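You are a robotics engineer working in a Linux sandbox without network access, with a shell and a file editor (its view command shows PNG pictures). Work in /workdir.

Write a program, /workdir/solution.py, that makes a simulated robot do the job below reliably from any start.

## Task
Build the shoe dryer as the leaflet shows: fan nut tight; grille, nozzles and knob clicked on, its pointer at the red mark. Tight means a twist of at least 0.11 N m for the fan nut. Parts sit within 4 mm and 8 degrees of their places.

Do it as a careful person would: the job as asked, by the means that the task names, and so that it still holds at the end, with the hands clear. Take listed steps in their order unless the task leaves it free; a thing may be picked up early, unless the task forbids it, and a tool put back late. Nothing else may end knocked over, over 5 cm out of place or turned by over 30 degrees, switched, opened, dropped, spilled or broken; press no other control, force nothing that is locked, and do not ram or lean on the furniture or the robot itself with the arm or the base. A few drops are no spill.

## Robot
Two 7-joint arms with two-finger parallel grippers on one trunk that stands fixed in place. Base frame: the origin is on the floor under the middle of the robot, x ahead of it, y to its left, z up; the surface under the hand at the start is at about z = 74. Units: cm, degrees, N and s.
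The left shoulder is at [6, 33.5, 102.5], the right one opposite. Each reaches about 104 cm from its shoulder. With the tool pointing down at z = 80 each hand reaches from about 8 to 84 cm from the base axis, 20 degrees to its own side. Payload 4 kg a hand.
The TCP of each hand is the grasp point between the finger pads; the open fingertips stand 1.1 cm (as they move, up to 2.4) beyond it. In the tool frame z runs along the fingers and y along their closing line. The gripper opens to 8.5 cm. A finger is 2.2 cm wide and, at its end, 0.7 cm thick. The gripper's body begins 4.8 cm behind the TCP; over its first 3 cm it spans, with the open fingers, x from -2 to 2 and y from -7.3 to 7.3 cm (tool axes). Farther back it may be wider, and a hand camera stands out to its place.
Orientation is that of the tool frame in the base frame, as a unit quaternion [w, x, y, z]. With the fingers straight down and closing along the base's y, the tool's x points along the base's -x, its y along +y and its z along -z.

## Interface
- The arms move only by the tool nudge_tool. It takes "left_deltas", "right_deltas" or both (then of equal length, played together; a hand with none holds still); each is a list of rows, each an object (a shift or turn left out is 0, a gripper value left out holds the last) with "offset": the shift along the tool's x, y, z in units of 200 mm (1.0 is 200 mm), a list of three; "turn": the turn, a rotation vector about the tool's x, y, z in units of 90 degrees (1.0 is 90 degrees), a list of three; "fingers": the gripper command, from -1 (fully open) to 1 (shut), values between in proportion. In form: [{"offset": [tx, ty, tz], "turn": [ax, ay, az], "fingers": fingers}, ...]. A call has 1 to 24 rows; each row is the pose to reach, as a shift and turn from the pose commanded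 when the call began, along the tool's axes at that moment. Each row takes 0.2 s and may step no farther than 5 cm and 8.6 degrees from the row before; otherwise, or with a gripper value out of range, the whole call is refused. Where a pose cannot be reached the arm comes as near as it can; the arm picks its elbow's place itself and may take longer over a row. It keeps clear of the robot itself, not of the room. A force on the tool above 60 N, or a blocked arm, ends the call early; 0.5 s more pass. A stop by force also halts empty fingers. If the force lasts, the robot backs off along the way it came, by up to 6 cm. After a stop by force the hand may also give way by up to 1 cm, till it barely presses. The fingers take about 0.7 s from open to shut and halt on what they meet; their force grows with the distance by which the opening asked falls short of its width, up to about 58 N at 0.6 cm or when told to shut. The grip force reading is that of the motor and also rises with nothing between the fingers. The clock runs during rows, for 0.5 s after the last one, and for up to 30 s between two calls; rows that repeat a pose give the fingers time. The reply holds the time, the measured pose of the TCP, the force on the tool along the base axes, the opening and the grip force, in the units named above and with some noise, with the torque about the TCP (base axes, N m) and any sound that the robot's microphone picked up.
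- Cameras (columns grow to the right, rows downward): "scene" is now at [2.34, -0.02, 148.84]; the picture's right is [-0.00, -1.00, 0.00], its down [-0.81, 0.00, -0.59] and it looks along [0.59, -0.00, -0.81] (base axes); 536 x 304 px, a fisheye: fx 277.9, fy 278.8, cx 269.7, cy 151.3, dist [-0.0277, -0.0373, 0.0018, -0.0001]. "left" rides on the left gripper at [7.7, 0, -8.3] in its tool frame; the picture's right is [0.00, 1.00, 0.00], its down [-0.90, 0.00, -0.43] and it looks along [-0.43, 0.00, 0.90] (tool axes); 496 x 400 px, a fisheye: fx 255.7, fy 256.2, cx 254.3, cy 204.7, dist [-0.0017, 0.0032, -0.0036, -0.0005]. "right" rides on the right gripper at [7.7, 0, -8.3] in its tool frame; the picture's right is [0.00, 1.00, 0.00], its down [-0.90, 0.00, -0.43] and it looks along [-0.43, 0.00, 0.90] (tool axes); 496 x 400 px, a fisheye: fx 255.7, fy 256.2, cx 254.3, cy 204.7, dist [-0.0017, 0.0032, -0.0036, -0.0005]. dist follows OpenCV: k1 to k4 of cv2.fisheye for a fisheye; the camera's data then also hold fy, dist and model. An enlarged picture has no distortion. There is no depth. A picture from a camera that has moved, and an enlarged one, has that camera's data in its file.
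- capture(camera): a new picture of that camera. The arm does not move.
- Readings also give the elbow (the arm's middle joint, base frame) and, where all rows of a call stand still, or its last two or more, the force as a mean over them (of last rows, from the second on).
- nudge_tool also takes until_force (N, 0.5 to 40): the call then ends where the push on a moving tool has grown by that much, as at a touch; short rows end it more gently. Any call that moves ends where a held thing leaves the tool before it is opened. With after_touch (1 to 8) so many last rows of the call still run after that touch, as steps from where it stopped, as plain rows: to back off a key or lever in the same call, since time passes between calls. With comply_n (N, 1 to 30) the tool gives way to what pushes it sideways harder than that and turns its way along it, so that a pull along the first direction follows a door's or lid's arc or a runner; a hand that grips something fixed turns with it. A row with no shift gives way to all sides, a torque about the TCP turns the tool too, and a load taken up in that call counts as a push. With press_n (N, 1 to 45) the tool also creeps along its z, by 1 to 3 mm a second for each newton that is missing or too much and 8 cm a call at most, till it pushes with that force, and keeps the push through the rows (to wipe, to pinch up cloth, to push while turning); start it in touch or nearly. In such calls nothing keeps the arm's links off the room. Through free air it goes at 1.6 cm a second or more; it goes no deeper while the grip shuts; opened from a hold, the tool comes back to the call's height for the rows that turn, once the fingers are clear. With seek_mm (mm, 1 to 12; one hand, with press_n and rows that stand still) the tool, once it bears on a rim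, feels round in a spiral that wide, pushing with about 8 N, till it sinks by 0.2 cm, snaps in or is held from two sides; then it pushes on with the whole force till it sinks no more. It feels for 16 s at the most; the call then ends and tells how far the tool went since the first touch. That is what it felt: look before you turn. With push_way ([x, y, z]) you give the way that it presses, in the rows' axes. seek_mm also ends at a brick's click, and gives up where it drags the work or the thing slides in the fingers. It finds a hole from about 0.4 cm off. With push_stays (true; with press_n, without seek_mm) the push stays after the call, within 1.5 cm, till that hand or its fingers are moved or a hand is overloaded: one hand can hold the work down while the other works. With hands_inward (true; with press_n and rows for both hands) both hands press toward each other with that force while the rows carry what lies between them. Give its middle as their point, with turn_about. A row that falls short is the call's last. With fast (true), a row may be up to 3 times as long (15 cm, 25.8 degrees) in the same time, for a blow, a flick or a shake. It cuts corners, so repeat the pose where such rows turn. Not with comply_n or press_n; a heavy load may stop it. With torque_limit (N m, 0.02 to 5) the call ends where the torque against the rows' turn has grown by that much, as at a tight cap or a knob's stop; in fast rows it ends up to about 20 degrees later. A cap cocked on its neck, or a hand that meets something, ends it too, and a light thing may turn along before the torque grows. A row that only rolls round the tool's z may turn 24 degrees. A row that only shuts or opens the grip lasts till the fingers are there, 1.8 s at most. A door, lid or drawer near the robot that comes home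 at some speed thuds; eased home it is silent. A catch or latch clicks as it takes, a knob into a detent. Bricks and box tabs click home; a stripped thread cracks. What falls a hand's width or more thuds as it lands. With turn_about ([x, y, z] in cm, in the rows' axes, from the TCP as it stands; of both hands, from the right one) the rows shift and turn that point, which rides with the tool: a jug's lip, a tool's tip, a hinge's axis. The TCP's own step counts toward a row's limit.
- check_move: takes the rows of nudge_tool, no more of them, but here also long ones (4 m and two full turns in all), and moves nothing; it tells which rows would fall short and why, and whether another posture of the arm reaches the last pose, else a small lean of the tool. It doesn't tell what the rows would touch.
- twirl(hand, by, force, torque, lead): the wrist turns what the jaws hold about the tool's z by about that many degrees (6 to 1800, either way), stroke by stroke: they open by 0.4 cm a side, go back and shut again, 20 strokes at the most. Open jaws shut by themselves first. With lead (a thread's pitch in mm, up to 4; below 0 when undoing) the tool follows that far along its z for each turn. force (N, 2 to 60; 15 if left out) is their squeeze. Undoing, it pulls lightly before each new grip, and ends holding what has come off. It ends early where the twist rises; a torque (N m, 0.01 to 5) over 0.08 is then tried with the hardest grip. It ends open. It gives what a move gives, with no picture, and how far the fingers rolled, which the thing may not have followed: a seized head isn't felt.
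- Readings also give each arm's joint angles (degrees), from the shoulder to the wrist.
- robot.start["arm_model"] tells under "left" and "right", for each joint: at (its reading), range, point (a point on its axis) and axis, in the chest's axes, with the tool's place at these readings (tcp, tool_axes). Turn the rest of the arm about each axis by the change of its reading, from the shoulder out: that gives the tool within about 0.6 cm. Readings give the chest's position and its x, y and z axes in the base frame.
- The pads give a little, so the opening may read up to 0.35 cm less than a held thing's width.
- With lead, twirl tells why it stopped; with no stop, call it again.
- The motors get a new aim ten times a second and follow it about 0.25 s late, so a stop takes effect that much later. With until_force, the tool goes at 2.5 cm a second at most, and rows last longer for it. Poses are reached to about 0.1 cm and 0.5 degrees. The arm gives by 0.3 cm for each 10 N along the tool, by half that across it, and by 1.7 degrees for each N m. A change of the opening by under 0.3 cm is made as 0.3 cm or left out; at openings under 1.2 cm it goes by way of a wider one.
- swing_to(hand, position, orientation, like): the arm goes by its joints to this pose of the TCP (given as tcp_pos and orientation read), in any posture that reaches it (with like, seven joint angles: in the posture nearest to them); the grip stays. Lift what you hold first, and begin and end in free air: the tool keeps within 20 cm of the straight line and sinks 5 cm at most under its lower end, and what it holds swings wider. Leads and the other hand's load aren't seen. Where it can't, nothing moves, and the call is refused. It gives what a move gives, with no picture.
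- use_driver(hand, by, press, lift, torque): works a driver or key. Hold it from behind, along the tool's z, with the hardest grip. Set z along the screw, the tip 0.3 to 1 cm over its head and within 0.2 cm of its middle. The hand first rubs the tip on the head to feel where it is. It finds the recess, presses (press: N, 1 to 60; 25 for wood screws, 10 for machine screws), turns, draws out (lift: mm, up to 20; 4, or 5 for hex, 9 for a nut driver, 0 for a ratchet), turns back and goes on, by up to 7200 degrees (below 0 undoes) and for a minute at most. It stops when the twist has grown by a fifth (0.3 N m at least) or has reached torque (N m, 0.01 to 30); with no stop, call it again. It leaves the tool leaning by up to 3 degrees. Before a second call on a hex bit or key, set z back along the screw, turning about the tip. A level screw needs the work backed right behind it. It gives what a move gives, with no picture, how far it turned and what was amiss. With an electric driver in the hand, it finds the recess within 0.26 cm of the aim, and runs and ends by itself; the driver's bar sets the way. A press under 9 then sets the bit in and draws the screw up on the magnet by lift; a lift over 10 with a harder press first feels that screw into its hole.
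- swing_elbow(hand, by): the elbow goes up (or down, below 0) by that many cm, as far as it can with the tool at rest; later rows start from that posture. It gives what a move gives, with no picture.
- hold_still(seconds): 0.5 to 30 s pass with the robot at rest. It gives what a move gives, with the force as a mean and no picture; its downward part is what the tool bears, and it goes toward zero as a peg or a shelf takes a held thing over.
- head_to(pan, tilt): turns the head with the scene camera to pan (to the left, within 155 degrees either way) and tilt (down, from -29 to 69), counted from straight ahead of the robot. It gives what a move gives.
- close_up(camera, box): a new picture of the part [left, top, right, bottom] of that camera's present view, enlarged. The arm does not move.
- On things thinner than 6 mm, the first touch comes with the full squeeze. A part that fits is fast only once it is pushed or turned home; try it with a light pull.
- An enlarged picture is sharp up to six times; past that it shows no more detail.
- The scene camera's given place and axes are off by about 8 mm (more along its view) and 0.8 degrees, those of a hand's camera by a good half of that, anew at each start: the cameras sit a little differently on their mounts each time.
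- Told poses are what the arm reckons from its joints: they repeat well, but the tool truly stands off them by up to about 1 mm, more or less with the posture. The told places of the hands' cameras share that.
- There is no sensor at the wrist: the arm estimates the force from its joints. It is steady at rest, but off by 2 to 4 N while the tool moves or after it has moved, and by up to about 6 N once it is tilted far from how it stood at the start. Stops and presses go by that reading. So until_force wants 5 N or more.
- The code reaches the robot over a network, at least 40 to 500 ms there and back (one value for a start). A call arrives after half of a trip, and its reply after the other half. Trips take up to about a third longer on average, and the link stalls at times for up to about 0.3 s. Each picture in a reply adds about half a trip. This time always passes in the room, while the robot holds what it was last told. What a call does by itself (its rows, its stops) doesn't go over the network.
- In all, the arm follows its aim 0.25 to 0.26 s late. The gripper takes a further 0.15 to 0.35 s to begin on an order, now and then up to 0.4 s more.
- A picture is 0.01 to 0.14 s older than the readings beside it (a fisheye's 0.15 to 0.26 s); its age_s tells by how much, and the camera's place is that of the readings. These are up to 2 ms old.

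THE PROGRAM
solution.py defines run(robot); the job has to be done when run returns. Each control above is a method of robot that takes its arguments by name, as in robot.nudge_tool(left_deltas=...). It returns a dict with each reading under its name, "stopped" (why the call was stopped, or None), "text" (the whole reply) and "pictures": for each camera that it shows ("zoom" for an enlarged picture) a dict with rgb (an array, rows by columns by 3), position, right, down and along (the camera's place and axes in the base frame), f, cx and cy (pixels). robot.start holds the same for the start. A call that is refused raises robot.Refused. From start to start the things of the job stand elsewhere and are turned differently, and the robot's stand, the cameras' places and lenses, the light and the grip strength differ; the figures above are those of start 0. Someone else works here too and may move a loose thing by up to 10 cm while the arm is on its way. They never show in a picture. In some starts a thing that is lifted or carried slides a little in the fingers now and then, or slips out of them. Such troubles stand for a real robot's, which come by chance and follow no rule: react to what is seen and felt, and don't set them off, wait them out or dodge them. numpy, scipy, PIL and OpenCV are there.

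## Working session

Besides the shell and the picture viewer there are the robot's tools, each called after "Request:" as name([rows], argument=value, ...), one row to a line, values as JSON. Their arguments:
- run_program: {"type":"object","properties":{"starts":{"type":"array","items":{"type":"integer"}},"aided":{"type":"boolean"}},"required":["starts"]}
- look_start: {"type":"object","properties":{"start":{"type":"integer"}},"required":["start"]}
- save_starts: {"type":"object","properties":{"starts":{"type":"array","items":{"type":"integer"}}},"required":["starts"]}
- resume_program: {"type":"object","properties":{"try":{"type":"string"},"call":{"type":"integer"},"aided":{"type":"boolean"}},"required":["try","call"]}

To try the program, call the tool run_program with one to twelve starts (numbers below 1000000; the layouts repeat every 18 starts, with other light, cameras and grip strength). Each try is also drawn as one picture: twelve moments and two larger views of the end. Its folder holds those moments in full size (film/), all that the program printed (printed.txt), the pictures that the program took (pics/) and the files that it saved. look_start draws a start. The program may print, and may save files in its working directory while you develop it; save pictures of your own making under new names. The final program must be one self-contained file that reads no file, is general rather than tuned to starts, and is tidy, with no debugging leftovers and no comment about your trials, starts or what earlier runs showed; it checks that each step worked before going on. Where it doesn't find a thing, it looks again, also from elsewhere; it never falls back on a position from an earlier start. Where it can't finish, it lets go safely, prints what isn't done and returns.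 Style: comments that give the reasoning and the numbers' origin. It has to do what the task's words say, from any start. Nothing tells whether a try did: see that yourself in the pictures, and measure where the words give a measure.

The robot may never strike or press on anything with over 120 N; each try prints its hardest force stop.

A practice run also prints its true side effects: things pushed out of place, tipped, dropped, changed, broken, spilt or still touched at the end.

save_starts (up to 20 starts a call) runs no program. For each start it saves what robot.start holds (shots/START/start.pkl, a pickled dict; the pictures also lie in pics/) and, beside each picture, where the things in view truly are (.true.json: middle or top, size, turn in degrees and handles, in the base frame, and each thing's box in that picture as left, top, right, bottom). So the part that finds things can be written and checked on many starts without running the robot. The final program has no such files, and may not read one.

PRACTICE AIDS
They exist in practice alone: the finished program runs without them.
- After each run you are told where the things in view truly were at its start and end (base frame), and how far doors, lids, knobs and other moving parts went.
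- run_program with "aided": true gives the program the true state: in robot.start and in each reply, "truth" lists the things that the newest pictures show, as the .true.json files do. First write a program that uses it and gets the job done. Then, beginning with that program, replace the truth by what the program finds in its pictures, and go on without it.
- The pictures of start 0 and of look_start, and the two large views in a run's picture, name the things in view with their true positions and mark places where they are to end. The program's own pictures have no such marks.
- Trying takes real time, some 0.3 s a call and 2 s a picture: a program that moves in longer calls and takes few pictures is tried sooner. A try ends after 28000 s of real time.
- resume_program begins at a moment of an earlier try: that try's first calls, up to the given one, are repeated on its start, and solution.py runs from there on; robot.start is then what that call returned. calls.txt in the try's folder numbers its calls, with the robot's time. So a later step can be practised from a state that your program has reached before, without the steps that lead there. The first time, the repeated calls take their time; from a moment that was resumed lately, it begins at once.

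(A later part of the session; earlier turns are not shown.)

```bash
cd /workdir; cut -c1-190 runs/014_start12/log.txt | head -150
```

```text
[45 103s]   fit refined dryer score 0.54 shown 0.61 n 2771 moved [0.03, -0.04, 0.0] [0.0, 0.0, 0.0] [48.94, -2.0, 80.33]
[45 103s] survey: missing [] dryer [48.94, -2.0, 80.33] 0.12 odd []
[45 103s] == step 0 fan wheel
[45 103s]  plan right tilt 0 merit -5.5 from [55.2, -25.9, 74.8] ptilt 0 to [48.9, -2.0, 76.6]
[48 134s]   fit pick fan wheel score 0.86 shown 1.00 n 493 moved [-0.05, -0.04, 0.06] [0.0, 0.0, 0.0] err[-0.14, 0.02, -0.06] truetilt 0
[51 141s]   gripped 2.08
[54 147s]   fit see_load fan wheel score 0.79 shown 0.85 n 323 moved [0.06, 0.07, -0.04] [0.7, -1.2, -0.0] err[-0.11, 0.03, -0.12] truetilt 1
[54 147s]   fit aim dryer score 0.48 shown 0.44 n 251 moved [-0.05, -0.02, 0.0] [0.0, 0.0, -0.1] [48.89, -2.02, 80.33]
[56 154s]     nudge_tool {'until_force': 9} z 80.83 F [-0.1, -1.3, 1.0] stopped in row 14 (right hand): the force on the tool changed by as much as was asked; the commanded pose now 
[56 154s]   lowered gap 0.04 xy [0.03, 0.03] click False
[59 158s]   leaned gap -0.04 click False lastF [-1.9, -2.8, 8.4]
[62 162s]   fit inspect fan wheel score 0.83 shown 0.78 n 385 moved [0.0, 0.05, -1.82] [0.0, 0.0, 0.0] err[-0.1, -0.06, -0.09] truetilt 0
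[62 162s]   proud 0.08
[62 162s] == step 1 fan nut
[62 162s]  plan right tilt 0 merit -3.8 from [37.7, -41.0, 74.8] ptilt 0 to [48.9, -2.0, 79.5]
[65 167s]   fit pick fan nut score 0.87 shown 1.00 n 241 moved [-0.05, 0.03, -0.01] [0.0, 0.0, 0.0] err[-0.13, 0.06, -0.08] truetilt 0
[68 175s]   gripped 2.25
[71 182s]   fit see_load fan nut score 0.69 shown 1.00 n 78 moved [-0.01, 0.02, -0.02] [0.3, -0.6, -0.0] err[-0.1, -0.01, -0.04] truetilt 0
[71 182s]   fit aim dryer score 0.48 shown 0.53 n 302 moved [-0.03, 0.03, 0.0] [0.0, 0.0, -0.1] [48.86, -1.99, 80.33]
[73 187s]     nudge_tool {'until_force': 9} z 83.07 F [1.0, -0.7, 0.1] stopped in row 6 (right hand): the force on the tool changed by as much as was asked; the commanded pose now l
[73 187s]   lowered gap 0.79 xy [0.04, -0.05] click False
[74 250s]     twirl {'hand': 'right', 'by': 1800, 'force': 30, 'torque': 0.15, 'lead': 1.25} z 82.84 F [-0.8, -0.4, -0.9] fingers rolled: 910.0
[75 323s]     twirl {'hand': 'right', 'by': 1800, 'force': 30, 'torque': 0.15, 'lead': 1.25} z 82.64 F [-0.1, -1.2, -0.2] fingers rolled: 900.0
[76 365s]     twirl {'hand': 'right', 'by': 1800, 'force': 30, 'torque': 0.15, 'lead': 1.25} z 82.45 F [-0.3, 0.1, 0.5] fingers rolled: 322.0 / stopped: the twist at the wrist rose to the to
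[79 368s]   fit inspect fan nut score 0.87 shown 1.00 n 240 moved [0.08, 0.05, -0.26] [0.0, 0.0, 0.0] err[-0.06, 0.06, 0.04] truetilt 0
[79 368s]   proud 0.22
[79 368s] == step 2 filter
[79 368s]  plan left tilt 0 merit 1.2 from [27.6, -25.3, 74.8] ptilt 0 to [48.9, -2.0, 80.9]
[83 380s]   fit pick filter score 0.71 shown 1.00 n 452 moved [0.2, -0.07, 0.08] [0.0, 0.0, 0.0] err[-0.01, 0.02, -0.02] truetilt 0
[86 388s]   gripped 1.55
[89 394s]   fit see_load filter score 0.88 shown 0.85 n 347 moved [-0.01, -0.03, 0.1] [-0.1, -0.2, -0.0] err[0.04, -0.0, 0.14] truetilt 0
[89 394s]   fit aim dryer score 0.46 shown 0.39 n 226 moved [0.17, 0.11, 0.0] [0.0, 0.0, -0.1] [49.03, -1.88, 80.33]
[91 400s]     nudge_tool {'until_force': 9} z 84.58 F [0.3, -1.0, 0.8] stopped in row 9 (left hand): the force on the tool changed by as much as was asked; the commanded pose now li
[91 400s]   lowered gap 0.30 xy [-0.01, -0.04] click False
[97 408s]   leaned gap 0.31 click False lastF [-5.2, 6.1, 26.8]
[100 412s]   fit inspect filter score 0.81 shown 0.80 n 363 moved [0.02, -0.06, -0.51] [0.0, 0.0, 0.0] err[-0.06, -0.04, 0.15] truetilt 1
[100 412s]   proud 0.35
[103 419s]     nudge_tool {'until_force': 9} z 85.5 F [0.5, -0.1, 0.3] stopped in row 6 (left hand): the force on the tool changed by as much as was asked; the commanded pose now li
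[110 428s]   leaned gap 0.15 click False lastF [-5.4, 4.9, 28.4]
[112 431s]   fit inspect filter score 0.83 shown 0.83 n 377 moved [0.02, -0.03, -0.53] [0.0, 0.0, 0.0] err[-0.06, -0.0, 0.13] truetilt 1
[112 431s]   proud 0.33
[112 431s] TROUBLE Trouble the filter stands 0.3 cm proud ['advance', 'install']
[132 467s]   fit refined dryer score 0.55 shown 0.59 n 2690 moved [-0.08, -0.14, 0.0] [0.0, 0.0, 0.2] [48.95, -2.02, 80.33]
[132 467s] survey: missing [] dryer [48.95, -2.02, 80.33] 0.09 odd [('filter', [49.0, -1.8, 81.8], 3, 'err[-0.13, 0.06, -0.31] truetilt 1'), ('strainer', [40.4, 8.8, 81.0], 179, 'err[2.9, -1
[132 467s] == step 2 filter
[132 467s]  examine filter [49.0, -1.8, 81.8] tilt 3
[139 509s]   fit identify filter score 0.79 shown 0.79 n 911 moved [-0.03, -0.09, 0.37] [-1.5, 1.2, -0.1] err[-0.14, -0.01, 0.06] truetilt 1
[139 509s]   fit identify filter score 0.80 shown 0.86 n 563 moved [-0.04, -0.1, 0.24] [-1.2, -0.1, -0.6] err[-0.17, -0.06, -0.46] truetilt 1
[139 509s]   fit identify filter score 0.80 shown 0.87 n 570 moved [0.02, -0.08, -0.13] [-2.5, 2.1, -0.2] err[-0.15, -0.07, -0.43] truetilt 1
[139 509s]   fit identify filter score 0.79 shown 0.80 n 914 moved [-0.01, -0.05, 0.76] [0.7, -0.0, -0.1] err[-0.14, -0.01, 0.06] truetilt 1
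[139 509s]  examined [49.0, -1.9, 82.2] tilt 1 err[-0.14, -0.01, 0.06] truetilt 1
[139 509s]  plan left tilt 0 merit 1.2 from [49.0, -1.9, 81.1] ptilt 1 to [48.9, -2.0, 80.9]
[143 523s]   fit pick filter score 0.87 shown 0.83 n 376 moved [0.08, 0.0, 0.01] [0.0, 0.0, 0.0] err[-0.05, -0.01, 0.07] truetilt 1
[146 531s]   gripped 1.6
[149 535s]   fit see_load filter score 0.88 shown 0.86 n 351 moved [0.0, -0.03, 0.0] [-0.5, -0.8, -0.0] err[-0.01, 0.04, 0.1] truetilt 1
[149 535s]   fit aim dryer score 0.46 shown 0.39 n 227 moved [0.07, 0.1, 0.0] [0.0, 0.0, -0.1] [49.02, -1.92, 80.33]
[151 541s]     nudge_tool {'until_force': 9} z 84.61 F [2.0, -1.5, 1.7] stopped in row 9 (left hand): the force on the tool changed by as much as was asked; the commanded pose now li
[151 541s]   lowered gap 0.29 xy [0.0, -0.08] click False
[158 550s]   leaned gap 0.25 click False lastF [-2.9, 3.6, 29.1]
[161 554s]   fit inspect filter score 0.78 shown 0.77 n 348 moved [-0.03, -0.11, -0.51] [0.0, 0.0, 0.0] err[-0.01, -0.03, 0.15] truetilt 0
[161 554s]   proud 0.35
[164 561s]     nudge_tool {'until_force': 9} z 85.5 F [0.6, 1.1, 1.5] stopped in row 7 (left hand): the force on the tool changed by as much as was asked; the commanded pose now li
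[170 569s]   leaned gap 0.17 click False lastF [-4.8, 6.8, 25.5]
[172 572s]   fit inspect filter score 0.79 shown 0.75 n 342 moved [-0.01, -0.13, -0.49] [0.0, 0.0, 0.0] err[0.02, -0.04, 0.17] truetilt 0
[172 572s]   proud 0.37
[172 572s] TROUBLE Trouble the filter stands 0.4 cm proud ['advance', 'install']
[192 608s]   fit refined dryer score 0.55 shown 0.59 n 2684 moved [-0.08, -0.1, 0.0] [0.0, 0.0, 0.1] [48.95, -2.02, 80.33]
[192 608s] survey: missing ['filter'] dryer [48.95, -2.02, 80.33] 0.1 odd []
[212 680s]   fit refined dryer score 0.54 shown 0.54 n 4805 moved [-0.01, 0.01, 0.0] [0.0, 0.0, 0.0] [48.94, -2.01, 80.33]
[212 680s] survey: missing [] dryer [48.94, -2.01, 80.33] 0.12 odd [('filter', [48.9, -2.0, 81.9], 5, 'err[-0.09, -0.02, -0.2] truetilt 0'), ('strainer', [40.4, 8.8, 81.0], 179, 'err[2.93, -
[212 680s] == step 2 filter
[212 680s]  examine filter [48.9, -2.0, 81.9] tilt 5
[219 722s]   fit identify filter score 0.83 shown 0.84 n 971 moved [-0.03, 0.09, 0.24] [4.8, 1.1, 0.2] err[-0.1, -0.01, 0.05] truetilt 0
[219 722s]   fit identify filter score 0.75 shown 1.00 n 621 moved [-0.05, -0.01, -0.06] [1.0, -2.3, 0.1] err[-0.1, -0.01, -0.42] truetilt 0
[219 722s]   fit identify filter score 0.76 shown 1.00 n 638 moved [-0.02, -0.08, -0.22] [5.4, -1.0, 0.4] err[-0.1, -0.0, -0.42] truetilt 0
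[219 722s]   fit identify filter score 0.83 shown 0.84 n 971 moved [-0.01, 0.01, 0.42] [0.1, -0.1, 0.1] err[-0.1, -0.01, 0.05] truetilt 0
[219 722s]  examined [48.9, -2.0, 82.1] tilt 0 err[-0.1, -0.01, 0.05] truetilt 0
[219 722s]  plan right tilt 0 merit 1.3 from [48.9, -2.0, 81.1] ptilt 0 to [48.9, -2.0, 80.9]
[222 732s]   fit pick filter score 0.82 shown 0.84 n 381 moved [0.03, 0.01, -0.01] [0.0, 0.0, 0.0] err[-0.07, 0.0, 0.04] truetilt 0
[225 740s]   gripped 1.6
[228 744s]   fit see_load filter score 0.84 shown 0.85 n 342 moved [-0.06, 0.05, -0.2] [-0.0, 0.0, -0.0] err[-0.05, -0.01, -0.11] truetilt 0
[228 744s]   fit aim dryer score 0.48 shown 0.39 n 228 moved [0.07, 0.01, 0.0] [0.0, 0.0, -0.1] [49.01, -2.0, 80.33]
[230 749s]     nudge_tool {'until_force': 9} z 84.56 F [-0.6, -0.2, 1.4] stopped in row 9 (right hand): the force on the tool changed by as much as was asked; the commanded pose now l
[230 749s]   lowered gap 0.05 xy [-0.01, 0.0] click False
[234 754s]   leaned gap 0.04 click False lastF [-4.6, -3.4, 15.9]
[237 758s]   fit inspect filter score 0.74 shown 0.82 n 370 moved [-0.0, -0.0, -0.74] [0.0, 0.0, 0.0] err[-0.09, -0.0, -0.08] truetilt 1
[237 758s]   proud 0.12
[237 758s] == step 3 grille
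[237 758s]  plan right tilt 0 merit 2.2 from [55.4, -39.5, 74.8] ptilt 0 to [49.0, -2.0, 81.6]
[240 764s]   fit pick grille score 0.82 shown 0.99 n 1121 moved [-0.05, -0.01, 0.02] [0.0, 0.0, 0.0] err[-0.13, 0.03, -0.09] truetilt 0
[243 772s]   gripped 2.21
[246 779s]   fit see_load grille score 0.68 shown 0.81 n 931 moved [0.02, 0.1, 0.03] [0.2, -0.4, -0.0] err[-0.09, 0.07, -0.15] truetilt 0
[246 779s]   fit aim dryer score 0.56 shown 0.29 n 172 moved [-0.03, 0.06, 0.0] [0.0, 0.0, -0.2] [48.98, -1.94, 80.33]
[248 784s]     nudge_tool {'until_force': 9} z 86.43 F [-0.4, -1.0, 1.4] stopped in row 7 (right hand): the force on the tool changed by as much as was asked; the commanded pose now l
[248 784s]   lowered gap 0.17 xy [-0.02, -0.03] click False
[253 791s]     nudge_tool {} z 86.34 F [-7.2, -6.2, 24.3] heard: snap
[254 792s]   leaned gap 0.09 click True lastF [-7.2, -6.2, 24.3]
[257 796s]   fit inspect grille score 0.78 shown 0.98 n 1117 moved [-0.04, -0.05, -0.46] [0.0, 0.0, 0.0] err[-0.07, 0.01, -0.17] truetilt 0
[257 796s]   proud 0.05
[257 796s] == step 4 knob
[257 796s]  plan right tilt 0 merit 0.7 from [46.3, -46.1, 74.8] ptilt 0 to [39.2, -1.9, 80.3]
[260 803s]   fit pick knob score 0.82 shown 1.00 n 445 moved [-0.01, 0.06, 0.02] [0.0, 0.0, 0.9] err[-0.09, 0.11, -0.09] truetilt 0 dyaw 1
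[263 811s]   gripped 2.96
[267 819s]   fit see_load knob score 0.74 shown 1.00 n 142 moved [-0.04, 0.01, -0.07] [-0.1, 0.2, 0.4] err[-0.17, -0.03, -0.15] truetilt 1 dyaw 2
[267 819s]   fit aim dryer score 0.55 shown 0.21 n 124 moved [-0.09, -0.05, 0.0] [0.0, 0.0, -0.2] [48.89, -1.99, 80.33]
[269 823s]     nudge_tool {'until_force': 9} z 84.44 F [-0.6, -0.7, -0.3] stopped in row 5 (right hand): the force on the tool changed by as much as was asked; the commanded pose now l
[269 823s]   lowered gap 0.74 xy [0.08, -0.02] click False
[276 833s]   leaned gap 0.09 click False lastF [-4.6, -5.4, 19.4]
[279 837s]   fit inspect knob score 0.83 shown 1.00 n 446 moved [0.01, -0.03, -0.34] [0.0, -0.0, -3.1] err[-0.19, 0.03, -0.08] truetilt 0 dyaw -2
[279 837s]   proud 0.18
[282 844s]     nudge_tool {'until_force': 9} z 84.99 F [-0.7, -0.6, 1.7] stopped in row 6 (right hand): the force on the tool changed by as much as was asked; the commanded pose now l
[287 850s]     nudge_tool {} z 84.87 F [-5.3, -6.0, 28.7] heard: snap
[288 852s]   leaned gap 0.44 click True lastF [-5.3, -6.0, 28.7]
[290 854s]   fit inspect knob score 0.86 shown 1.00 n 418 moved [0.02, -0.06, -0.48] [-0.0, 0.0, 1.3] err[-0.19, 0.0, -0.11] truetilt 0 dyaw -0
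[290 854s]   proud 0.05
[290 854s] == step 5 cartridge
[290 854s]  plan right tilt 0 merit 1.3 from [35.9, -34.9, 74.8] ptilt 0 to [58.5, -2.0, 77.9]
[293 861s]   fit pick cartridge score 0.96 shown 1.00 n 164 moved [0.06, 0.07, 0.01] [0.0, 0.0, -0.5] err[-0.05, 0.09, -0.12] truetilt 0 dyaw -0
[296 870s]   gripped 5.0
[299 876s]   fit see_load cartridge score 0.90 shown 0.99 n 141 moved [-0.09, 0.04, 0.01] [0.0, 0.6, 0.0] err[-0.17, 0.08, -0.13] truetilt 0 dyaw -0
[299 876s]   fit aim dryer score 0.52 shown 0.15 n 85 moved [-0.01, 0.12, 0.0] [0.0, 0.0, 0.1] [48.88, -1.87, 80.33]
[301 882s]     nudge_tool {'until_force': 9} z 85.25 F [1.0, -0.3, -4.1] stopped in row 6 (right hand): the force on the tool changed by as much as was asked; the commanded pose now l
[301 882s]   lowered gap 1.93 xy [0.1, 0.07] click False
[314 899s]   leaned gap -0.06 click False lastF [-6.3, -2.1, 20.6]
[317 904s]   fit inspect cartridge score 0.83 shown 0.68 n 111 moved [0.05, 0.04, -1.49] [0.0, 0.0, 0.0] err[-0.26, 0.03, -0.29] truetilt 1 dyaw -0
[317 904s]   proud -0.27
[317 904s] == step 6 strainer
[317 904s]  examine strainer [40.4, 8.8, 81.0] tilt 179
[325 923s]   fit identify strainer score 0.58 shown 0.73 n 358 moved [0.11, 0.11, 0.23] [-3.6, -3.9, -0.3] err[3.08, -10.17, 5.61] truetilt 0
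[325 923s]   fit identify strainer score 0.45 shown 0.58 n 274 moved [0.22, 0.02, 0.12] [-4.4, -4.7, 2.1] err[3.21, -10.67, 4.99] truetilt 0
[325 923s]   fit identify strainer score 0.38 shown 0.83 n 588 moved [0.21, -0.01, 0.22] [-3.8, -4.2, -0.6] err[3.08, -10.18, 5.6] truetilt 0
[325 923s]   fit identify strainer score 0.34 shown 0.79 n 551 moved [0.58, 0.04, 0.47] [-1.5, -6.1, 1.7] err[3.42, -10.57, 5.32] truetilt 0
[325 923s]  examined [40.6, 8.8, 81.2] tilt 175 err[3.08, -10.17, 5.61] truetilt 0
[325 923s]  plan right tilt 0 merit 0.1 from [37.7, 18.9, 74.8] ptilt 0 to [57.2, -12.7, 81.4]
[329 935s]   fit pick strainer score 0.82 shown 1.00 n 395 moved [-0.25, 0.04, 0.0] [0.0, 0.0, 0.0] err[-0.08, -0.02, -0.07] truetilt 0
[332 943s]   gripped 3.19
[335 950s]   fit see_load strainer score 0.81 shown 1.00 n 158 moved [-0.13, 0.02, -0.06] [0.0, -0.0, -0.0] err[-0.15, -0.01, -0.17] truetilt 0
[335 950s]   fit aim dryer score 0.55 shown 0.17 n 92 moved [0.14, -0.11, 0.0] [0.0, 0.0, 0.1] [49.01, -1.98, 80.33]
[337 955s]   lowered gap 3.43 xy [0.02, 0.06] click False
[340 959s]   fit inspect strainer score 0.87 shown 0.42 n 143 moved [0.03, -0.04, -2.08] [0.0, 0.0, 0.0] err[-0.19, -0.03, -0.18] truetilt 0
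[340 959s]   proud -0.01
[340 959s] == step 7 strainer
[340 959s]  plan left tilt 0 merit -0.5 from [37.5, 33.0, 74.8] ptilt 0 to [57.4, 8.8, 81.4]
[344 968s]   fit pick strainer score 0.85 shown 1.00 n 399 moved [-0.11, 0.06, 0.01] [0.0, 0.0, 0.0] err[-0.12, 0.03, -0.06] truetilt 0
[347 976s]   gripped 3.09
[350 982s]   fit see_load strainer score 0.85 shown 1.00 n 141 moved [-0.02, -0.0, 0.05] [0.3, 0.5, -0.0] err[-0.05, 0.11, -0.01] truetilt 0
[350 982s]   fit aim dryer score 0.53 shown 0.21 n 114 moved [0.07, 0.09, 0.0] [0.0, 0.0, -0.1] [49.08, -1.9, 80.33]
[352 987s]   lowered gap 3.47 xy [0.03, 0.0] click False
[355 991s]   fit inspect strainer score 0.91 shown 0.43 n 149 moved [0.03, -0.01, -1.84] [0.0, 0.0, 0.0] err[-0.09, 0.08, 0.06] truetilt 0
[355 991s]   proud 0.23
```

```bash
cd /workdir; grep -v "nudge_tool {'until\|gripped" runs/014_start12/log.txt | sed -n '/step 10/,$p' | cut -c1-170 | grep -v "fit pick\|fit aim dryer"; for s in 0 2 3 7 13; do echo "--- $s"; grep -m1 "survey:" runs/014_start$s/log.txt | cut -c1-80; grep "fit inspect" -A1 runs/014_start$s/log.txt | grep -v "^--" | paste - - | sed 's/\[[0-9]* [0-9]*s\]//g; s/fit inspect//; s/moved.*err/err/' | tr -s ' \t' ' '| cut -c1-130; done
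```

```text
[406 1107s] == step 10 long pipe
[406 1107s]  plan left tilt 10 merit 1.0 from [54.1, 42.6, 74.8] ptilt 0 to [57.5, -12.7, 79.2]
[416 1131s]   fit see_load long pipe score 0.60 shown 0.90 n 155 moved [0.08, -0.1, 0.07] [-0.2, -0.2, 0.0] err[-0.06, 0.15, -0.01] truetilt 1
[418 1137s]   lowered gap 0.15 xy [0.06, 0.02] click False
[423 1144s]   leaned gap 0.09 click False lastF [0.5, 1.0, 12.7]
[426 1148s]   fit inspect long pipe score 0.68 shown 0.91 n 148 moved [-0.01, 0.01, -1.03] [-0.4, -0.5, -0.0] err[0.02, 0.03, 0.1] truetilt 0
[426 1148s]   proud 0.27
[426 1148s] == step 11 long pipe
[426 1148s]  plan left tilt 0 merit 3.0 from [57.5, 26.0, 74.8] ptilt 0 to [57.5, 8.8, 79.2]
[435 1167s]   fit see_load long pipe score 0.79 shown 0.92 n 164 moved [0.06, -0.02, 0.09] [-0.0, -0.1, 0.0] err[-0.06, 0.08, 0.02] truetilt 0
[437 1173s]   lowered gap 0.20 xy [0.08, -0.01] click False
[444 1182s]   leaned gap 0.11 click False lastF [-1.3, -0.8, 24.0]
[447 1187s]   fit inspect long pipe score 0.70 shown 0.88 n 156 moved [0.02, 0.0, -1.13] [-0.1, 0.3, 0.0] err[-0.15, 0.06, -0.0] truetilt 0
[447 1187s]   proud 0.17
[447 1187s] == step 12 short pipe
[447 1187s]  plan left tilt 0 merit 3.0 from [57.5, 33.0, 74.8] ptilt 0 to [40.7, -12.7, 79.2]
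[457 1208s]   fit see_load short pipe score 0.77 shown 0.91 n 190 moved [0.02, -0.07, 0.03] [-0.3, -0.2, -0.0] err[0.0, 0.05, -0.01] truetilt 0
[459 1214s]   lowered gap 0.13 xy [-0.05, 0.01] click False
[464 1221s]   leaned gap 0.17 click False lastF [-2.4, 2.9, 16.8]
[467 1225s]   fit inspect short pipe score 0.76 shown 0.88 n 222 moved [0.03, 0.06, -1.04] [-0.6, 0.2, -0.0] err[-0.03, 0.06, 0.09] truetilt 0
[467 1225s]   proud 0.26
[467 1225s] == step 13 short pipe
[467 1225s]  plan left tilt 0 merit 2.7 from [57.5, 19.0, 74.8] ptilt 0 to [40.7, 8.8, 79.2]
[476 1245s]   fit see_load short pipe score 0.70 shown 0.91 n 189 moved [0.06, -0.03, 0.08] [-0.3, -0.6, -0.0] err[-0.04, 0.02, 0.0] truetilt 1
[478 1250s]   lowered gap 0.17 xy [0.0, -0.05] click False
[482 1256s]   leaned gap 0.16 click False lastF [-3.4, 2.0, 16.7]
[485 1260s]   fit inspect short pipe score 0.72 shown 0.88 n 221 moved [-0.01, -0.04, -1.11] [0.3, -0.1, 0.0] err[-0.11, 0.08, 0.02] truetilt 0
[485 1260s]   proud 0.19
[485 1260s] == step 14 blue nozzle
[485 1260s]  plan right tilt 0 merit 1.6 from [47.0, 19.0, 74.8] ptilt 0 to [57.4, -12.8, 91.7]
[495 1287s]   fit see_load blue nozzle score 0.67 shown 0.97 n 126 moved [0.02, 0.04, 0.14] [0.3, -0.9, -0.0] err[-0.11, 0.02, 0.12] truetilt 0
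[495 1287s]   fit aim long pipe score 0.62 shown 0.61 n 77 moved [0.0, 0.01, 0.0] [-0.2, 0.6, -0.0] err[-0.1, 0.01, 0.1] truetilt 0
[497 1292s]   lowered gap 0.80 xy [0.08, 0.01] click False
[503 1300s]     nudge_tool {} z 96.08 F [0.3, -1.4, 18.2] heard: snap
[504 1301s]   leaned gap 0.34 click True lastF [0.3, -1.4, 18.2]
[507 1305s]   fit inspect blue nozzle score 0.65 shown 1.00 n 175 moved [0.07, 0.05, -0.75] [0.0, 0.0, 0.0] err[-0.2, 0.02, -0.17] truetilt 0
[507 1305s]   proud -0.00
[507 1305s] == step 15 blue nozzle
[507 1305s]  plan left tilt 0 merit 1.9 from [47.0, 34.0, 74.8] ptilt 0 to [57.3, 8.8, 91.7]
[517 1329s]   fit see_load blue nozzle score 0.76 shown 0.95 n 117 moved [0.09, -0.06, 0.29] [-0.5, -0.8, 0.0] err[0.02, 0.01, 0.28] truetilt 0
[517 1329s]   fit aim long pipe score 0.72 shown 0.63 n 77 moved [0.0, 0.0, 0.0] [0.1, 0.1, -0.0] err[-0.14, 0.04, -0.0] truetilt 0
[519 1334s]   lowered gap 0.93 xy [0.02, -0.03] click False
[526 1344s]     nudge_tool {} z 96.1 F [0.7, -0.7, 20.6] heard: snap
[527 1345s]   leaned gap 0.42 click True lastF [0.7, -0.7, 20.6]
[530 1349s]   fit inspect blue nozzle score 0.66 shown 1.00 n 175 moved [0.12, -0.07, -0.67] [0.0, 0.0, 0.0] err[-0.09, 0.01, -0.09] truetilt 0
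[530 1349s]   proud 0.08
[530 1349s] == step 16 orange nozzle
[530 1349s]  plan left tilt 0 merit 2.1 from [47.0, 41.6, 74.8] ptilt 0 to [40.6, -12.7, 86.7]
[540 1372s]   fit see_load orange nozzle score 0.74 shown 0.95 n 114 moved [0.05, -0.11, 0.28] [-1.2, -0.7, 0.0] 
[540 1372s]   fit aim short pipe score 0.63 shown 0.61 n 83 moved [-0.03, -0.0, 0.0] [-0.0, -1.1, 0.0] err[-0.0, 0.05, 0.09] truetilt 0
[542 1377s]   lowered gap 1.13 xy [0.07, -0.08] click False
[550 1388s]     nudge_tool {} z 91.18 F [-1.0, 0.3, 23.8] heard: snap
[551 1390s]   leaned gap 0.44 click True lastF [-1.0, 0.3, 23.8]
[554 1394s]   fit inspect orange nozzle score 0.65 shown 1.00 n 181 moved [-0.2, -0.01, -0.18] [0.0, 0.0, 0.0] 
[554 1394s]   proud 0.57
[571 1420s]   leaned gap 0.52 click False lastF [0.3, 2.8, 50.3]
[573 1422s]   fit inspect orange nozzle score 0.72 shown 1.00 n 171 moved [-0.19, -0.02, -0.44] [0.0, 0.0, 0.0] 
[573 1422s]   proud 0.31
[573 1422s] TROUBLE Trouble the orange nozzle stands 0.3 cm proud ['advance', 'install']
[593 1459s]   fit refined dryer score 0.59 shown 0.30 n 1348 moved [-0.1, 0.03, 0.0] [0.0, 0.0, 0.1] [49.06, -2.01, 80.33]
[593 1459s] survey: missing ['orange nozzle'] dryer [49.06, -2.01, 80.33] 0.03 odd []
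[613 1532s]   fit refined dryer score 0.57 shown 0.27 n 2400 moved [-0.02, -0.0, 0.0] [0.0, 0.0, 0.0] [49.04, -2.01, 80.33]
[613 1532s] survey: missing ['orange nozzle'] dryer [49.04, -2.01, 80.33] 0.05 odd []
[613 1532s] == step 16 orange nozzle
[613 1532s]  plan left tilt 0 merit 2.1 from [47.0, 26.5, 74.8] ptilt 0 to [40.7, -12.8, 86.7]
[623 1588s] TROUBLE Trouble the left arm was held up ['advance', 'install', 'carry', 'travel', 'go']
[624 1591s]     nudge_tool {} z 96.51 F [1.3, -1.1, -1.8] heard: thud
[628 1603s] end real 2480
--- 0
[44 82s] survey: missing [] dryer [59.02, -7.03, 80.47] -0.05 odd []
 fan wheel score 0.86 shown 0.83 n 404 err[-0.02, -0.01, 0.15] truetilt 0 proud 0.18
 fan nut score 0.87 shown 0.96 n 236 err[0.03, 0.03, 0.04] truetilt 0 proud 0.07
 filter score 0.78 shown 0.90 n 407 err[0.01, 0.01, 0.11] truetilt 1 proud 0.16
 grille score 0.81 shown 0.98 n 1108 err[0.02, -0.01, 0.05] truetilt 0 proud 0.12
 knob score 0.85 shown 1.00 n 447 err[0.02, 0.06, 0.12] truetilt 0 dyaw -2 proud 0.23
 knob score 0.84 shown 1.00 n 437 err[0.02, 0.05, 0.09] truetilt 0 dyaw -2 proud 0.10
 cartridge score 0.63 shown 0.70 n 115 err[-0.19, -0.06, -0.3] truetilt 1 dyaw -0 proud -0.42
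 strainer score 0.92 shown 0.44 n 155 err[-0.02, -0.02, 0.09] truetilt 0 proud 0.11
 strainer score 0.90 shown 0.61 n 204 err[-0.0, -0.02, 0.13] truetilt 0 proud 0.16
 strainer score 0.72 shown 0.70 n 238 err[0.01, -0.11, 0.35] truetilt 0 proud 0.38
 strainer score 0.60 shown 0.88 n 349 err[0.17, -0.22, 3.35] truetilt 0 proud 3.38
 strainer score 0.41 shown 0.67 n 237 err[0.22, -0.19, 1.25] truetilt 0 proud 1.28
 strainer score 0.75 shown 0.84 n 308 err[0.03, -0.09, 0.27] truetilt 0 proud 1.80
--- 2
[45 98s] survey: missing [] dryer [49.03, 2.89, 80.44] 0.1 odd [('filter', [44.7
 fan wheel score 0.82 shown 0.83 n 406 err[0.0, -0.07, 0.06] truetilt 0 proud 0.13
 fan nut score 0.88 shown 1.00 n 242 err[0.0, -0.03, 0.15] truetilt 0 proud 0.21
 filter score 0.79 shown 0.81 n 365 err[-0.05, -0.06, 0.06] truetilt 0 proud 0.05
 grille score 0.80 shown 0.98 n 1114 err[-0.05, -0.04, -0.08] truetilt 0 proud 0.03
 knob score 0.83 shown 1.00 n 443 err[-0.1, -0.0, 0.0] truetilt 0 dyaw -2 proud 0.15
 knob score 0.81 shown 1.00 n 430 err[-0.07, -0.02, -0.02] truetilt 0 dyaw -2 proud 0.03
 cartridge score 0.91 shown 0.73 n 119 err[0.0, -0.14, 0.14] truetilt 0 dyaw 180 proud 0.06
 strainer score 0.90 shown 0.42 n 145 err[-0.14, -0.11, -0.12] truetilt 0 proud -0.06
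 strainer score 0.92 shown 0.44 n 162 err[0.09, -0.17, 0.13] truetilt 0 proud 0.19
 strainer score 0.92 shown 0.44 n 162 err[0.02, -0.23, 0.19] truetilt 0 proud 0.25
 strainer score 0.57 shown 0.82 n 331 err[0.38, -0.26, 3.17] truetilt 0 proud 3.24
 strainer score 0.89 shown 0.45 n 173 err[0.22, -0.12, 0.26] truetilt 0 proud 0.32
--- 3
[44 82s] survey: missing [] dryer [58.91, 7.99, 80.45] 0.02 odd []
 fan wheel score 0.85 shown 0.80 n 391 err[-0.11, 0.02, 0.1] truetilt 0 proud 0.15
 fan nut score 0.90 shown 1.00 n 255 err[-0.12, 0.02, 0.06] truetilt 0 proud 0.10
 filter score 0.83 shown 0.97 n 394 err[-0.11, -0.01, -0.05] truetilt 0 proud 0.03
 grille score 0.84 shown 0.97 n 1052 err[-0.15, -0.0, -0.01] truetilt 0 proud 0.18
 grille score 0.82 shown 0.92 n 1002 err[-0.07, 0.03, -0.02] truetilt 0 proud 0.07
 knob score 0.84 shown 1.00 n 445 err[-0.18, 0.0, 0.06] truetilt 0 dyaw -1 proud 0.09
 cartridge score 0.84 shown 0.76 n 125 err[-0.15, -0.02, -0.25] truetilt 0 dyaw 180 proud 0.05
 strainer score 0.91 shown 0.95 n 298 err[-0.07, 0.07, 0.3] truetilt 0 proud 0.35
 strainer score 0.92 shown 0.74 n 251 err[-0.06, 0.06, 0.21] truetilt 0 proud 0.26
 strainer score 0.44 shown 0.47 n 166 err[-0.31, -0.01, 0.69] truetilt 0 proud 0.74
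 strainer score 0.41 shown 0.45 n 183 err[-0.21, -0.1, 0.76] truetilt 0 proud 0.80
 strainer score 0.91 shown 0.63 n 233 err[-0.04, -0.06, 0.01] truetilt 0 proud 1.56
 strainer score 0.92 shown 0.63 n 253 err[-0.05, -0.05, 0.05] truetilt 0 proud 1.60
 strainer score 0.88 shown 0.84 n 331 err[-0.06, -0.1, 0.06] truetilt 0 proud 3.10
 strainer score 0.88 shown 0.83 n 336 err[-0.01, -0.08, 0.1] truetilt 0 proud 3.15
--- 7
[44 89s] survey: missing [] dryer [54.02, -11.97, 80.36] 0.0 odd [('orange nozzl
 fan wheel score 0.82 shown 0.80 n 396 err[0.0, -0.09, 0.01] truetilt 0 proud 0.15
 fan nut score 0.85 shown 1.00 n 240 err[0.02, -0.14, 0.27] truetilt 0 proud 0.41
--- 13
[45 92s] survey: missing [] dryer [49.01, 3.04, 80.4] 0.18 odd [('short pipe', [
 fan wheel score 0.81 shown 0.81 n 401 err[-0.08, 0.05, 0.04] truetilt 0 proud 0.13
 fan nut score 0.85 shown 1.00 n 234 err[-0.05, 0.1, 0.05] truetilt 0 proud 0.14
 filter score 0.83 shown 0.83 n 374 err[0.02, -0.04, -0.02] truetilt 0 proud 0.10
 grille score 0.80 shown 0.98 n 1123 err[-0.02, 0.03, -0.05] truetilt 0 proud 0.19
 grille score 0.81 shown 0.97 n 1110 err[-0.03, 0.1, -0.06] truetilt 0 proud 0.08
 knob score 0.85 shown 1.00 n 437 err[-0.11, 0.06, 0.01] truetilt 0 dyaw -2 proud 0.19
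 knob score 0.84 shown 1.00 n 412 err[-0.12, 0.04, -0.04] truetilt 0 dyaw -0 proud 0.04
 cartridge score 0.74 shown 0.66 n 108 err[-0.11, 0.06, -0.55] truetilt 0 dyaw -0 proud -0.60
 strainer score 0.88 shown 0.40 n 134 err[-0.15, -0.05, -0.27] truetilt 0 proud -0.17
 strainer score 0.91 shown 0.42 n 153 err[-0.03, 0.01, -0.01] truetilt 0 proud 0.09
 strainer score 0.89 shown 0.44 n 159 err[0.0, -0.02, 0.03] truetilt 0 proud 0.12
 strainer score 0.41 shown 0.64 n 244 err[0.21, -0.08, -1.67] truetilt 20 proud 1.63
 strainer score 0.76 shown 0.44 n 181 err[0.26, -0.14, 0.51] truetilt 0 proud 0.61
```

```bash
cd /workdir && ls && ls dev dev/src runs && wc -l dev/src/*.py && cat dev/mk.sh && cat dev/src/00_head.py dev/src/10_geometry.py
```

```text
dev
pics
runs
shots
solution.py
start0
tools_truth.py
dev:
aid_head.py
aid_run.py
base.py
cal.pkl
cal0.py
corr0_left.npy
corr0_right.npy
geo.py
hooks.py
lib.py
mk.sh
mont.py
probe1.py
prof.py
show.sh
src
t1.py
t_cal.py
t_find.py
t_plan.py
t_sur.py
tune.py
tune2.py

dev/src:
00_head.py
10_geometry.py
20_things.py
30_vision.py
40_arm.py
50_bench.py
60_job.py

runs:
002_start1
003_start0
004_start0
005_start0
006_start0
007_start0
008_start0
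009_start0
010_start1
010_start2
010_start3
010_start4
010_start6
010_start7
011_start6
012_start6
013_start10
013_start11
013_start12
013_start13
013_start14
013_start16
013_start2
013_start3
013_start5
013_start6
013_start7
013_start8
014_start0
014_start12
014_start13
014_start2
014_start3
014_start7
   17 dev/src/00_head.py
  232 dev/src/10_geometry.py
  167 dev/src/20_things.py
  289 dev/src/30_vision.py
  185 dev/src/40_arm.py
  229 dev/src/50_bench.py
  347 dev/src/60_job.py
 1466 total
#!/bin/bash
# mk.sh [extra dev files...]: builds solution.py
cd /workdir; cat dev/src/*.py "$@" > solution.py; python3 -m pyflakes solution.py 2>/dev/null | head; python3 -c "import ast;ast.parse(open('solution.py').read())"; wc -l solution.py
"""Builds the shoe dryer in the leaflet's order.

Lengths are in cm, angles in degrees, forces in N, places in the robot's base frame.

Every thing is known by its shape.  One model of that shape serves to find it in pictures
(its edges), to tell what it hides, and to keep the hands clear of it (its distance field).
"""
from collections import Counter
from dataclasses import dataclass, replace
from functools import cache, cached_property
from itertools import product

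import cv2
import numpy as np
from scipy.ndimage import maximum_filter1d, minimum_filter
from scipy.optimize import least_squares
from scipy.spatial.transform import Rotation, Slerp


# ---------------------------------------------------------------------------- geometry

UP = np.array([0.0, 0.0, 1.0])
DOWN_AXES = np.diag([-1.0, 1.0, -1.0])  # the tool pointing down, closing along y


def length(v):
    return np.linalg.norm(v, axis=-1)


def unit(v):
    return v / (length(v)[..., None] + 1e-12)


def dot(a, b):
    return np.sum(a * b, axis=-1)


def wrap(angle):
    return (angle + 180) % 360 - 180


def heading(v):
    return np.degrees(np.arctan2(v[..., 1], v[..., 0]))


def turn(vector):
    """Rotation matrix, or a stack of them, from rotation vectors in degrees."""
    return Rotation.from_rotvec(vector, degrees=True).as_matrix()


def turn_vector(R):
    return Rotation.from_matrix(R).as_rotvec(degrees=True)


def turn_between(a, b):
    """The least rotation that takes direction a to direction b."""
    axis = np.cross(a, b)
    return turn(unit(axis) * np.degrees(np.arctan2(length(axis), dot(a, b))))


def spin(angle):
    """Rotation about z."""
    return turn(np.multiply.outer(angle, UP))


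def lean(angle):
    """Rotation about y."""
    return turn(np.multiply.outer(angle, [0.0, 1.0, 0.0]))


class Pose:
    """A place p with axes R (columns); both may be stacks of the same length."""

    def __init__(self, p=(0, 0, 0), R=np.eye(3)):
        p, R = np.asarray(p, float), np.asarray(R, float)
        stack = np.broadcast_shapes(p.shape[:-1], R.shape[:-2])
        self.p, self.R = np.broadcast_to(p, stack + (3,)), np.broadcast_to(R, stack + (3, 3))

    def __matmul__(self, other):
        return Pose(self.p + (self.R @ other.p[..., None])[..., 0], self.R @ other.R)

    def __getitem__(self, index):
        return Pose(self.p[index], self.R[index])

    def __len__(self):
        return len(self.p)

    @staticmethod
    def join(stacks):
        return Pose(np.concatenate([s.p for s in stacks]), np.concatenate([s.R for s in stacks]))

    @property
    def axis(self):
        return self.R[..., 2]

    @property
    def tilt(self):
        return np.degrees(np.arccos(np.clip(self.axis[..., 2], -1, 1)))

    def inverse(self):
        back = np.swapaxes(self.R, -1, -2)
        return Pose(-(back @ self.p[..., None])[..., 0], back)

    def outward(self, points):
        """Own coordinates (n by 3) to outer ones."""
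        return points @ np.swapaxes(self.R, -1, -2) + self.p[..., None, :]

    def inward(self, points):
        return (points - self.p) @ self.R

    def raised(self, by):
        return Pose(self.p + np.multiply.outer(by, UP), self.R)

    def backed(self, by):
        return self @ Pose(-np.multiply.outer(by, UP))

    def at_height(self, z):
        return self.raised(z - self.p[..., 2])


class Round:
    """A solid of revolution about z, from its outline (r, z) taken anticlockwise."""

    CELL, BORDER = 0.025, 3.0

    def __init__(self, outline, at=(0, 0), painted=()):
        self.corners = np.array(outline, float)
        self.at = np.array([*at, 0.0])
        self.painted = painted  # circles (r, z) where only the colour changes
        rim = spin(np.arange(0, 360, 15))[:, 0]
        rings = np.concatenate([np.linspace(a, b, int(length(b - a) / 2) + 1, endpoint=False)
                                for a, b in zip(self.corners, np.roll(self.corners, -1, 0))])
        self.hull = self.at + np.concatenate([r * rim + z * UP for r, z in rings])
        self.low = np.array([0, self.corners[:, 1].min() - self.BORDER])
        columns, rows = ((self.corners.max(0) + self.BORDER - self.low) / self.CELL).astype(int)
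        inside = np.zeros((rows, columns), np.uint8)
        cv2.fillPoly(inside, [np.rint((self.corners - self.low) / self.CELL).astype(np.int32)], 1)
        self.field = self.CELL * (cv2.distanceTransform(1 - inside, cv2.DIST_L2, 5)
                                  - cv2.distanceTransform(inside, cv2.DIST_L2, 5))

    def distance(self, points):
        q = points - self.at
        column = np.hypot(q[..., 0], q[..., 1]) / self.CELL
        row = (q[..., 2] - self.low[1]) / self.CELL
        i = np.clip(row + 0.5, 0, self.field.shape[0] - 1).astype(int)
        j = np.minimum(column + 0.5, self.field.shape[1] - 1).astype(int)
        beyond = np.hypot(row - i, column - j)
        return np.hypot(self.field[i, j], self.CELL * beyond * (beyond > 1)) * np.sign(self.field[i, j])

    def edges(self, eye, spacing):
        """Points on sharp rims and on the contour seen from eye, with their tangents."""
        eye = eye - self.at
        reach, side = np.hypot(*eye[:2]) + 1e-6, np.arctan2(eye[1], eye[0])
        run = np.roll(self.corners, -1, 0) - self.corners
        normals = unit(run[:, ::-1] * [1, -1])
        points, tangents = [np.empty((0, 3))], [np.empty((0, 3))]

        def ring(r, z, keep):
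            count = max(12, int(2 * np.pi * r / spacing))
            a = np.arange(count) * 2 * np.pi / count
            a = side + a[keep(np.cos(a))]
            points.append(np.c_[r * np.cos(a), r * np.sin(a), np.full(len(a), z)])
            tangents.append(np.c_[-np.sin(a), np.cos(a), np.zeros(len(a))])

        for r, z in self.painted:
            ring(r, z, np.isfinite)
        for k, (r, z) in enumerate(self.corners):
            before, after = normals[k - 1], normals[k]
            if r > 0 and before[0] * after[1] > before[1] * after[0]:  # hollow corners hardly show
                def seen(cos):
                    faces = [n[0] * (reach * cos - r) + n[1] * (eye[2] - z) > 0 for n in (before, after)]
                    sharp = before @ after < 0.8
                    return faces[0] | faces[1] if sharp else faces[0] ^ faces[1]
                ring(r, z, seen)
            if abs(after[0]) > 0.05 and r + run[k, 0] / 2 > 0:
                # A wall's contour lies where its normal is square to the line of sight.
                cos = (r - after[1] * (eye[2] - z) / after[0]) / reach
                if abs(cos) < 1 and after[0] > 0:
                    shown = length(run[k]) * reach / length(eye)
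                    count = int(shown / spacing + 0.7)
                    along = self.corners[k] + run[k] * ((np.arange(count) + 0.5) / max(count, 1))[:, None]
                    for a in side + np.arccos(cos) * np.array([-1, 1]):
                        frame = np.array([[np.cos(a), np.sin(a), 0], UP])
                        points.append(along @ frame)
                        tangents.append(np.tile(unit(run[k]) @ frame, (count, 1)))
        return np.concatenate(points) + self.at, np.concatenate(tangents)


class Block:
    """A box with rounded edges, or with rounded upright edges only."""

    def __init__(self, middle, size, rounding=0.0, corner=0.0):
        self.middle, self.half = np.array(middle, float), np.array(size) / 2
        self.rounding, self.corner = rounding, corner
        self.hull = self.middle + self.half * (np.array(list(np.ndindex(3, 3, 3))) - 1)

    def distance(self, points):
        q = np.abs(points - self.middle) - self.half + self.rounding
        flat = q[..., :2] + self.corner
        q = np.stack([length(np.maximum(flat, 0)) + np.minimum(flat.max(-1), 0) - self.corner, q[..., 2]], -1)
        return length(np.maximum(q, 0)) + np.minimum(q.max(-1), 0) - self.rounding

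    def edges(self, eye, spacing):
        points, tangents = [], []
        for k in range(2 if self.corner else 3):
            along, first, second = np.roll(np.eye(3), -k, 0)
            half = self.half[k] - self.rounding - self.corner
            count = max(2, int(2 * half / spacing))
            line = np.outer(np.linspace(-half, half, count), along)
            for out in (first + second, first - second, second - first, -first - second):
                core = self.middle + out * (self.half - self.rounding)
                normal = unit(np.cross(along, eye - core))
                normal = normal * np.sign(normal @ out)
                on_contour = np.all(normal * out > -1e-6)
                if on_contour or not self.rounding:
                    points.append(core + line + normal * self.rounding)
                    tangents.append(np.tile(along, (count, 1)))
        return np.concatenate(points), np.concatenate(tangents)


class Shape:
    """Solids less holes, with lines painted on them."""

    def __init__(self, solids, holes=(), lines=()):
        self.solids, self.holes, self.lines = solids, holes, np.array(lines, float)
        self.hull = np.concatenate([s.hull for s in solids])
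        self.middle = (self.hull.min(0) + self.hull.max(0)) / 2
        self.size = 2 * length(self.hull - self.middle).max()

    def distance(self, points):
        d = np.min([s.distance(points) for s in self.solids], axis=0)
        for hole in self.holes:
            d = np.maximum(d, -hole.distance(points))
        return d

    def hides(self, points, eye):
        """Which points lie behind the shape's own material."""
        steps = np.cumsum(np.linspace(0.08, 0.4, 48))
        rays = points[:, None] + unit(eye - points)[:, None] * steps[:, None]
        return self.distance(rays).min(1) < -0.05

    def edges(self, eye, spacing):
        found = [s.edges(eye, spacing) for s in self.solids]
        for a, b in self.lines:
            count = max(2, int(length(b - a) / spacing))
            found.append((a + np.outer((np.arange(count) + 0.5) / count, b - a), np.tile(unit(b - a), (count, 1))))
        points, tangents = (np.concatenate(x) for x in zip(*found))
        seen = ~self.hides(points, eye) & (points[:, 2] > -0.01)  # what is sunk into the plate shows no edge
        return points[seen], tangents[seen]
```

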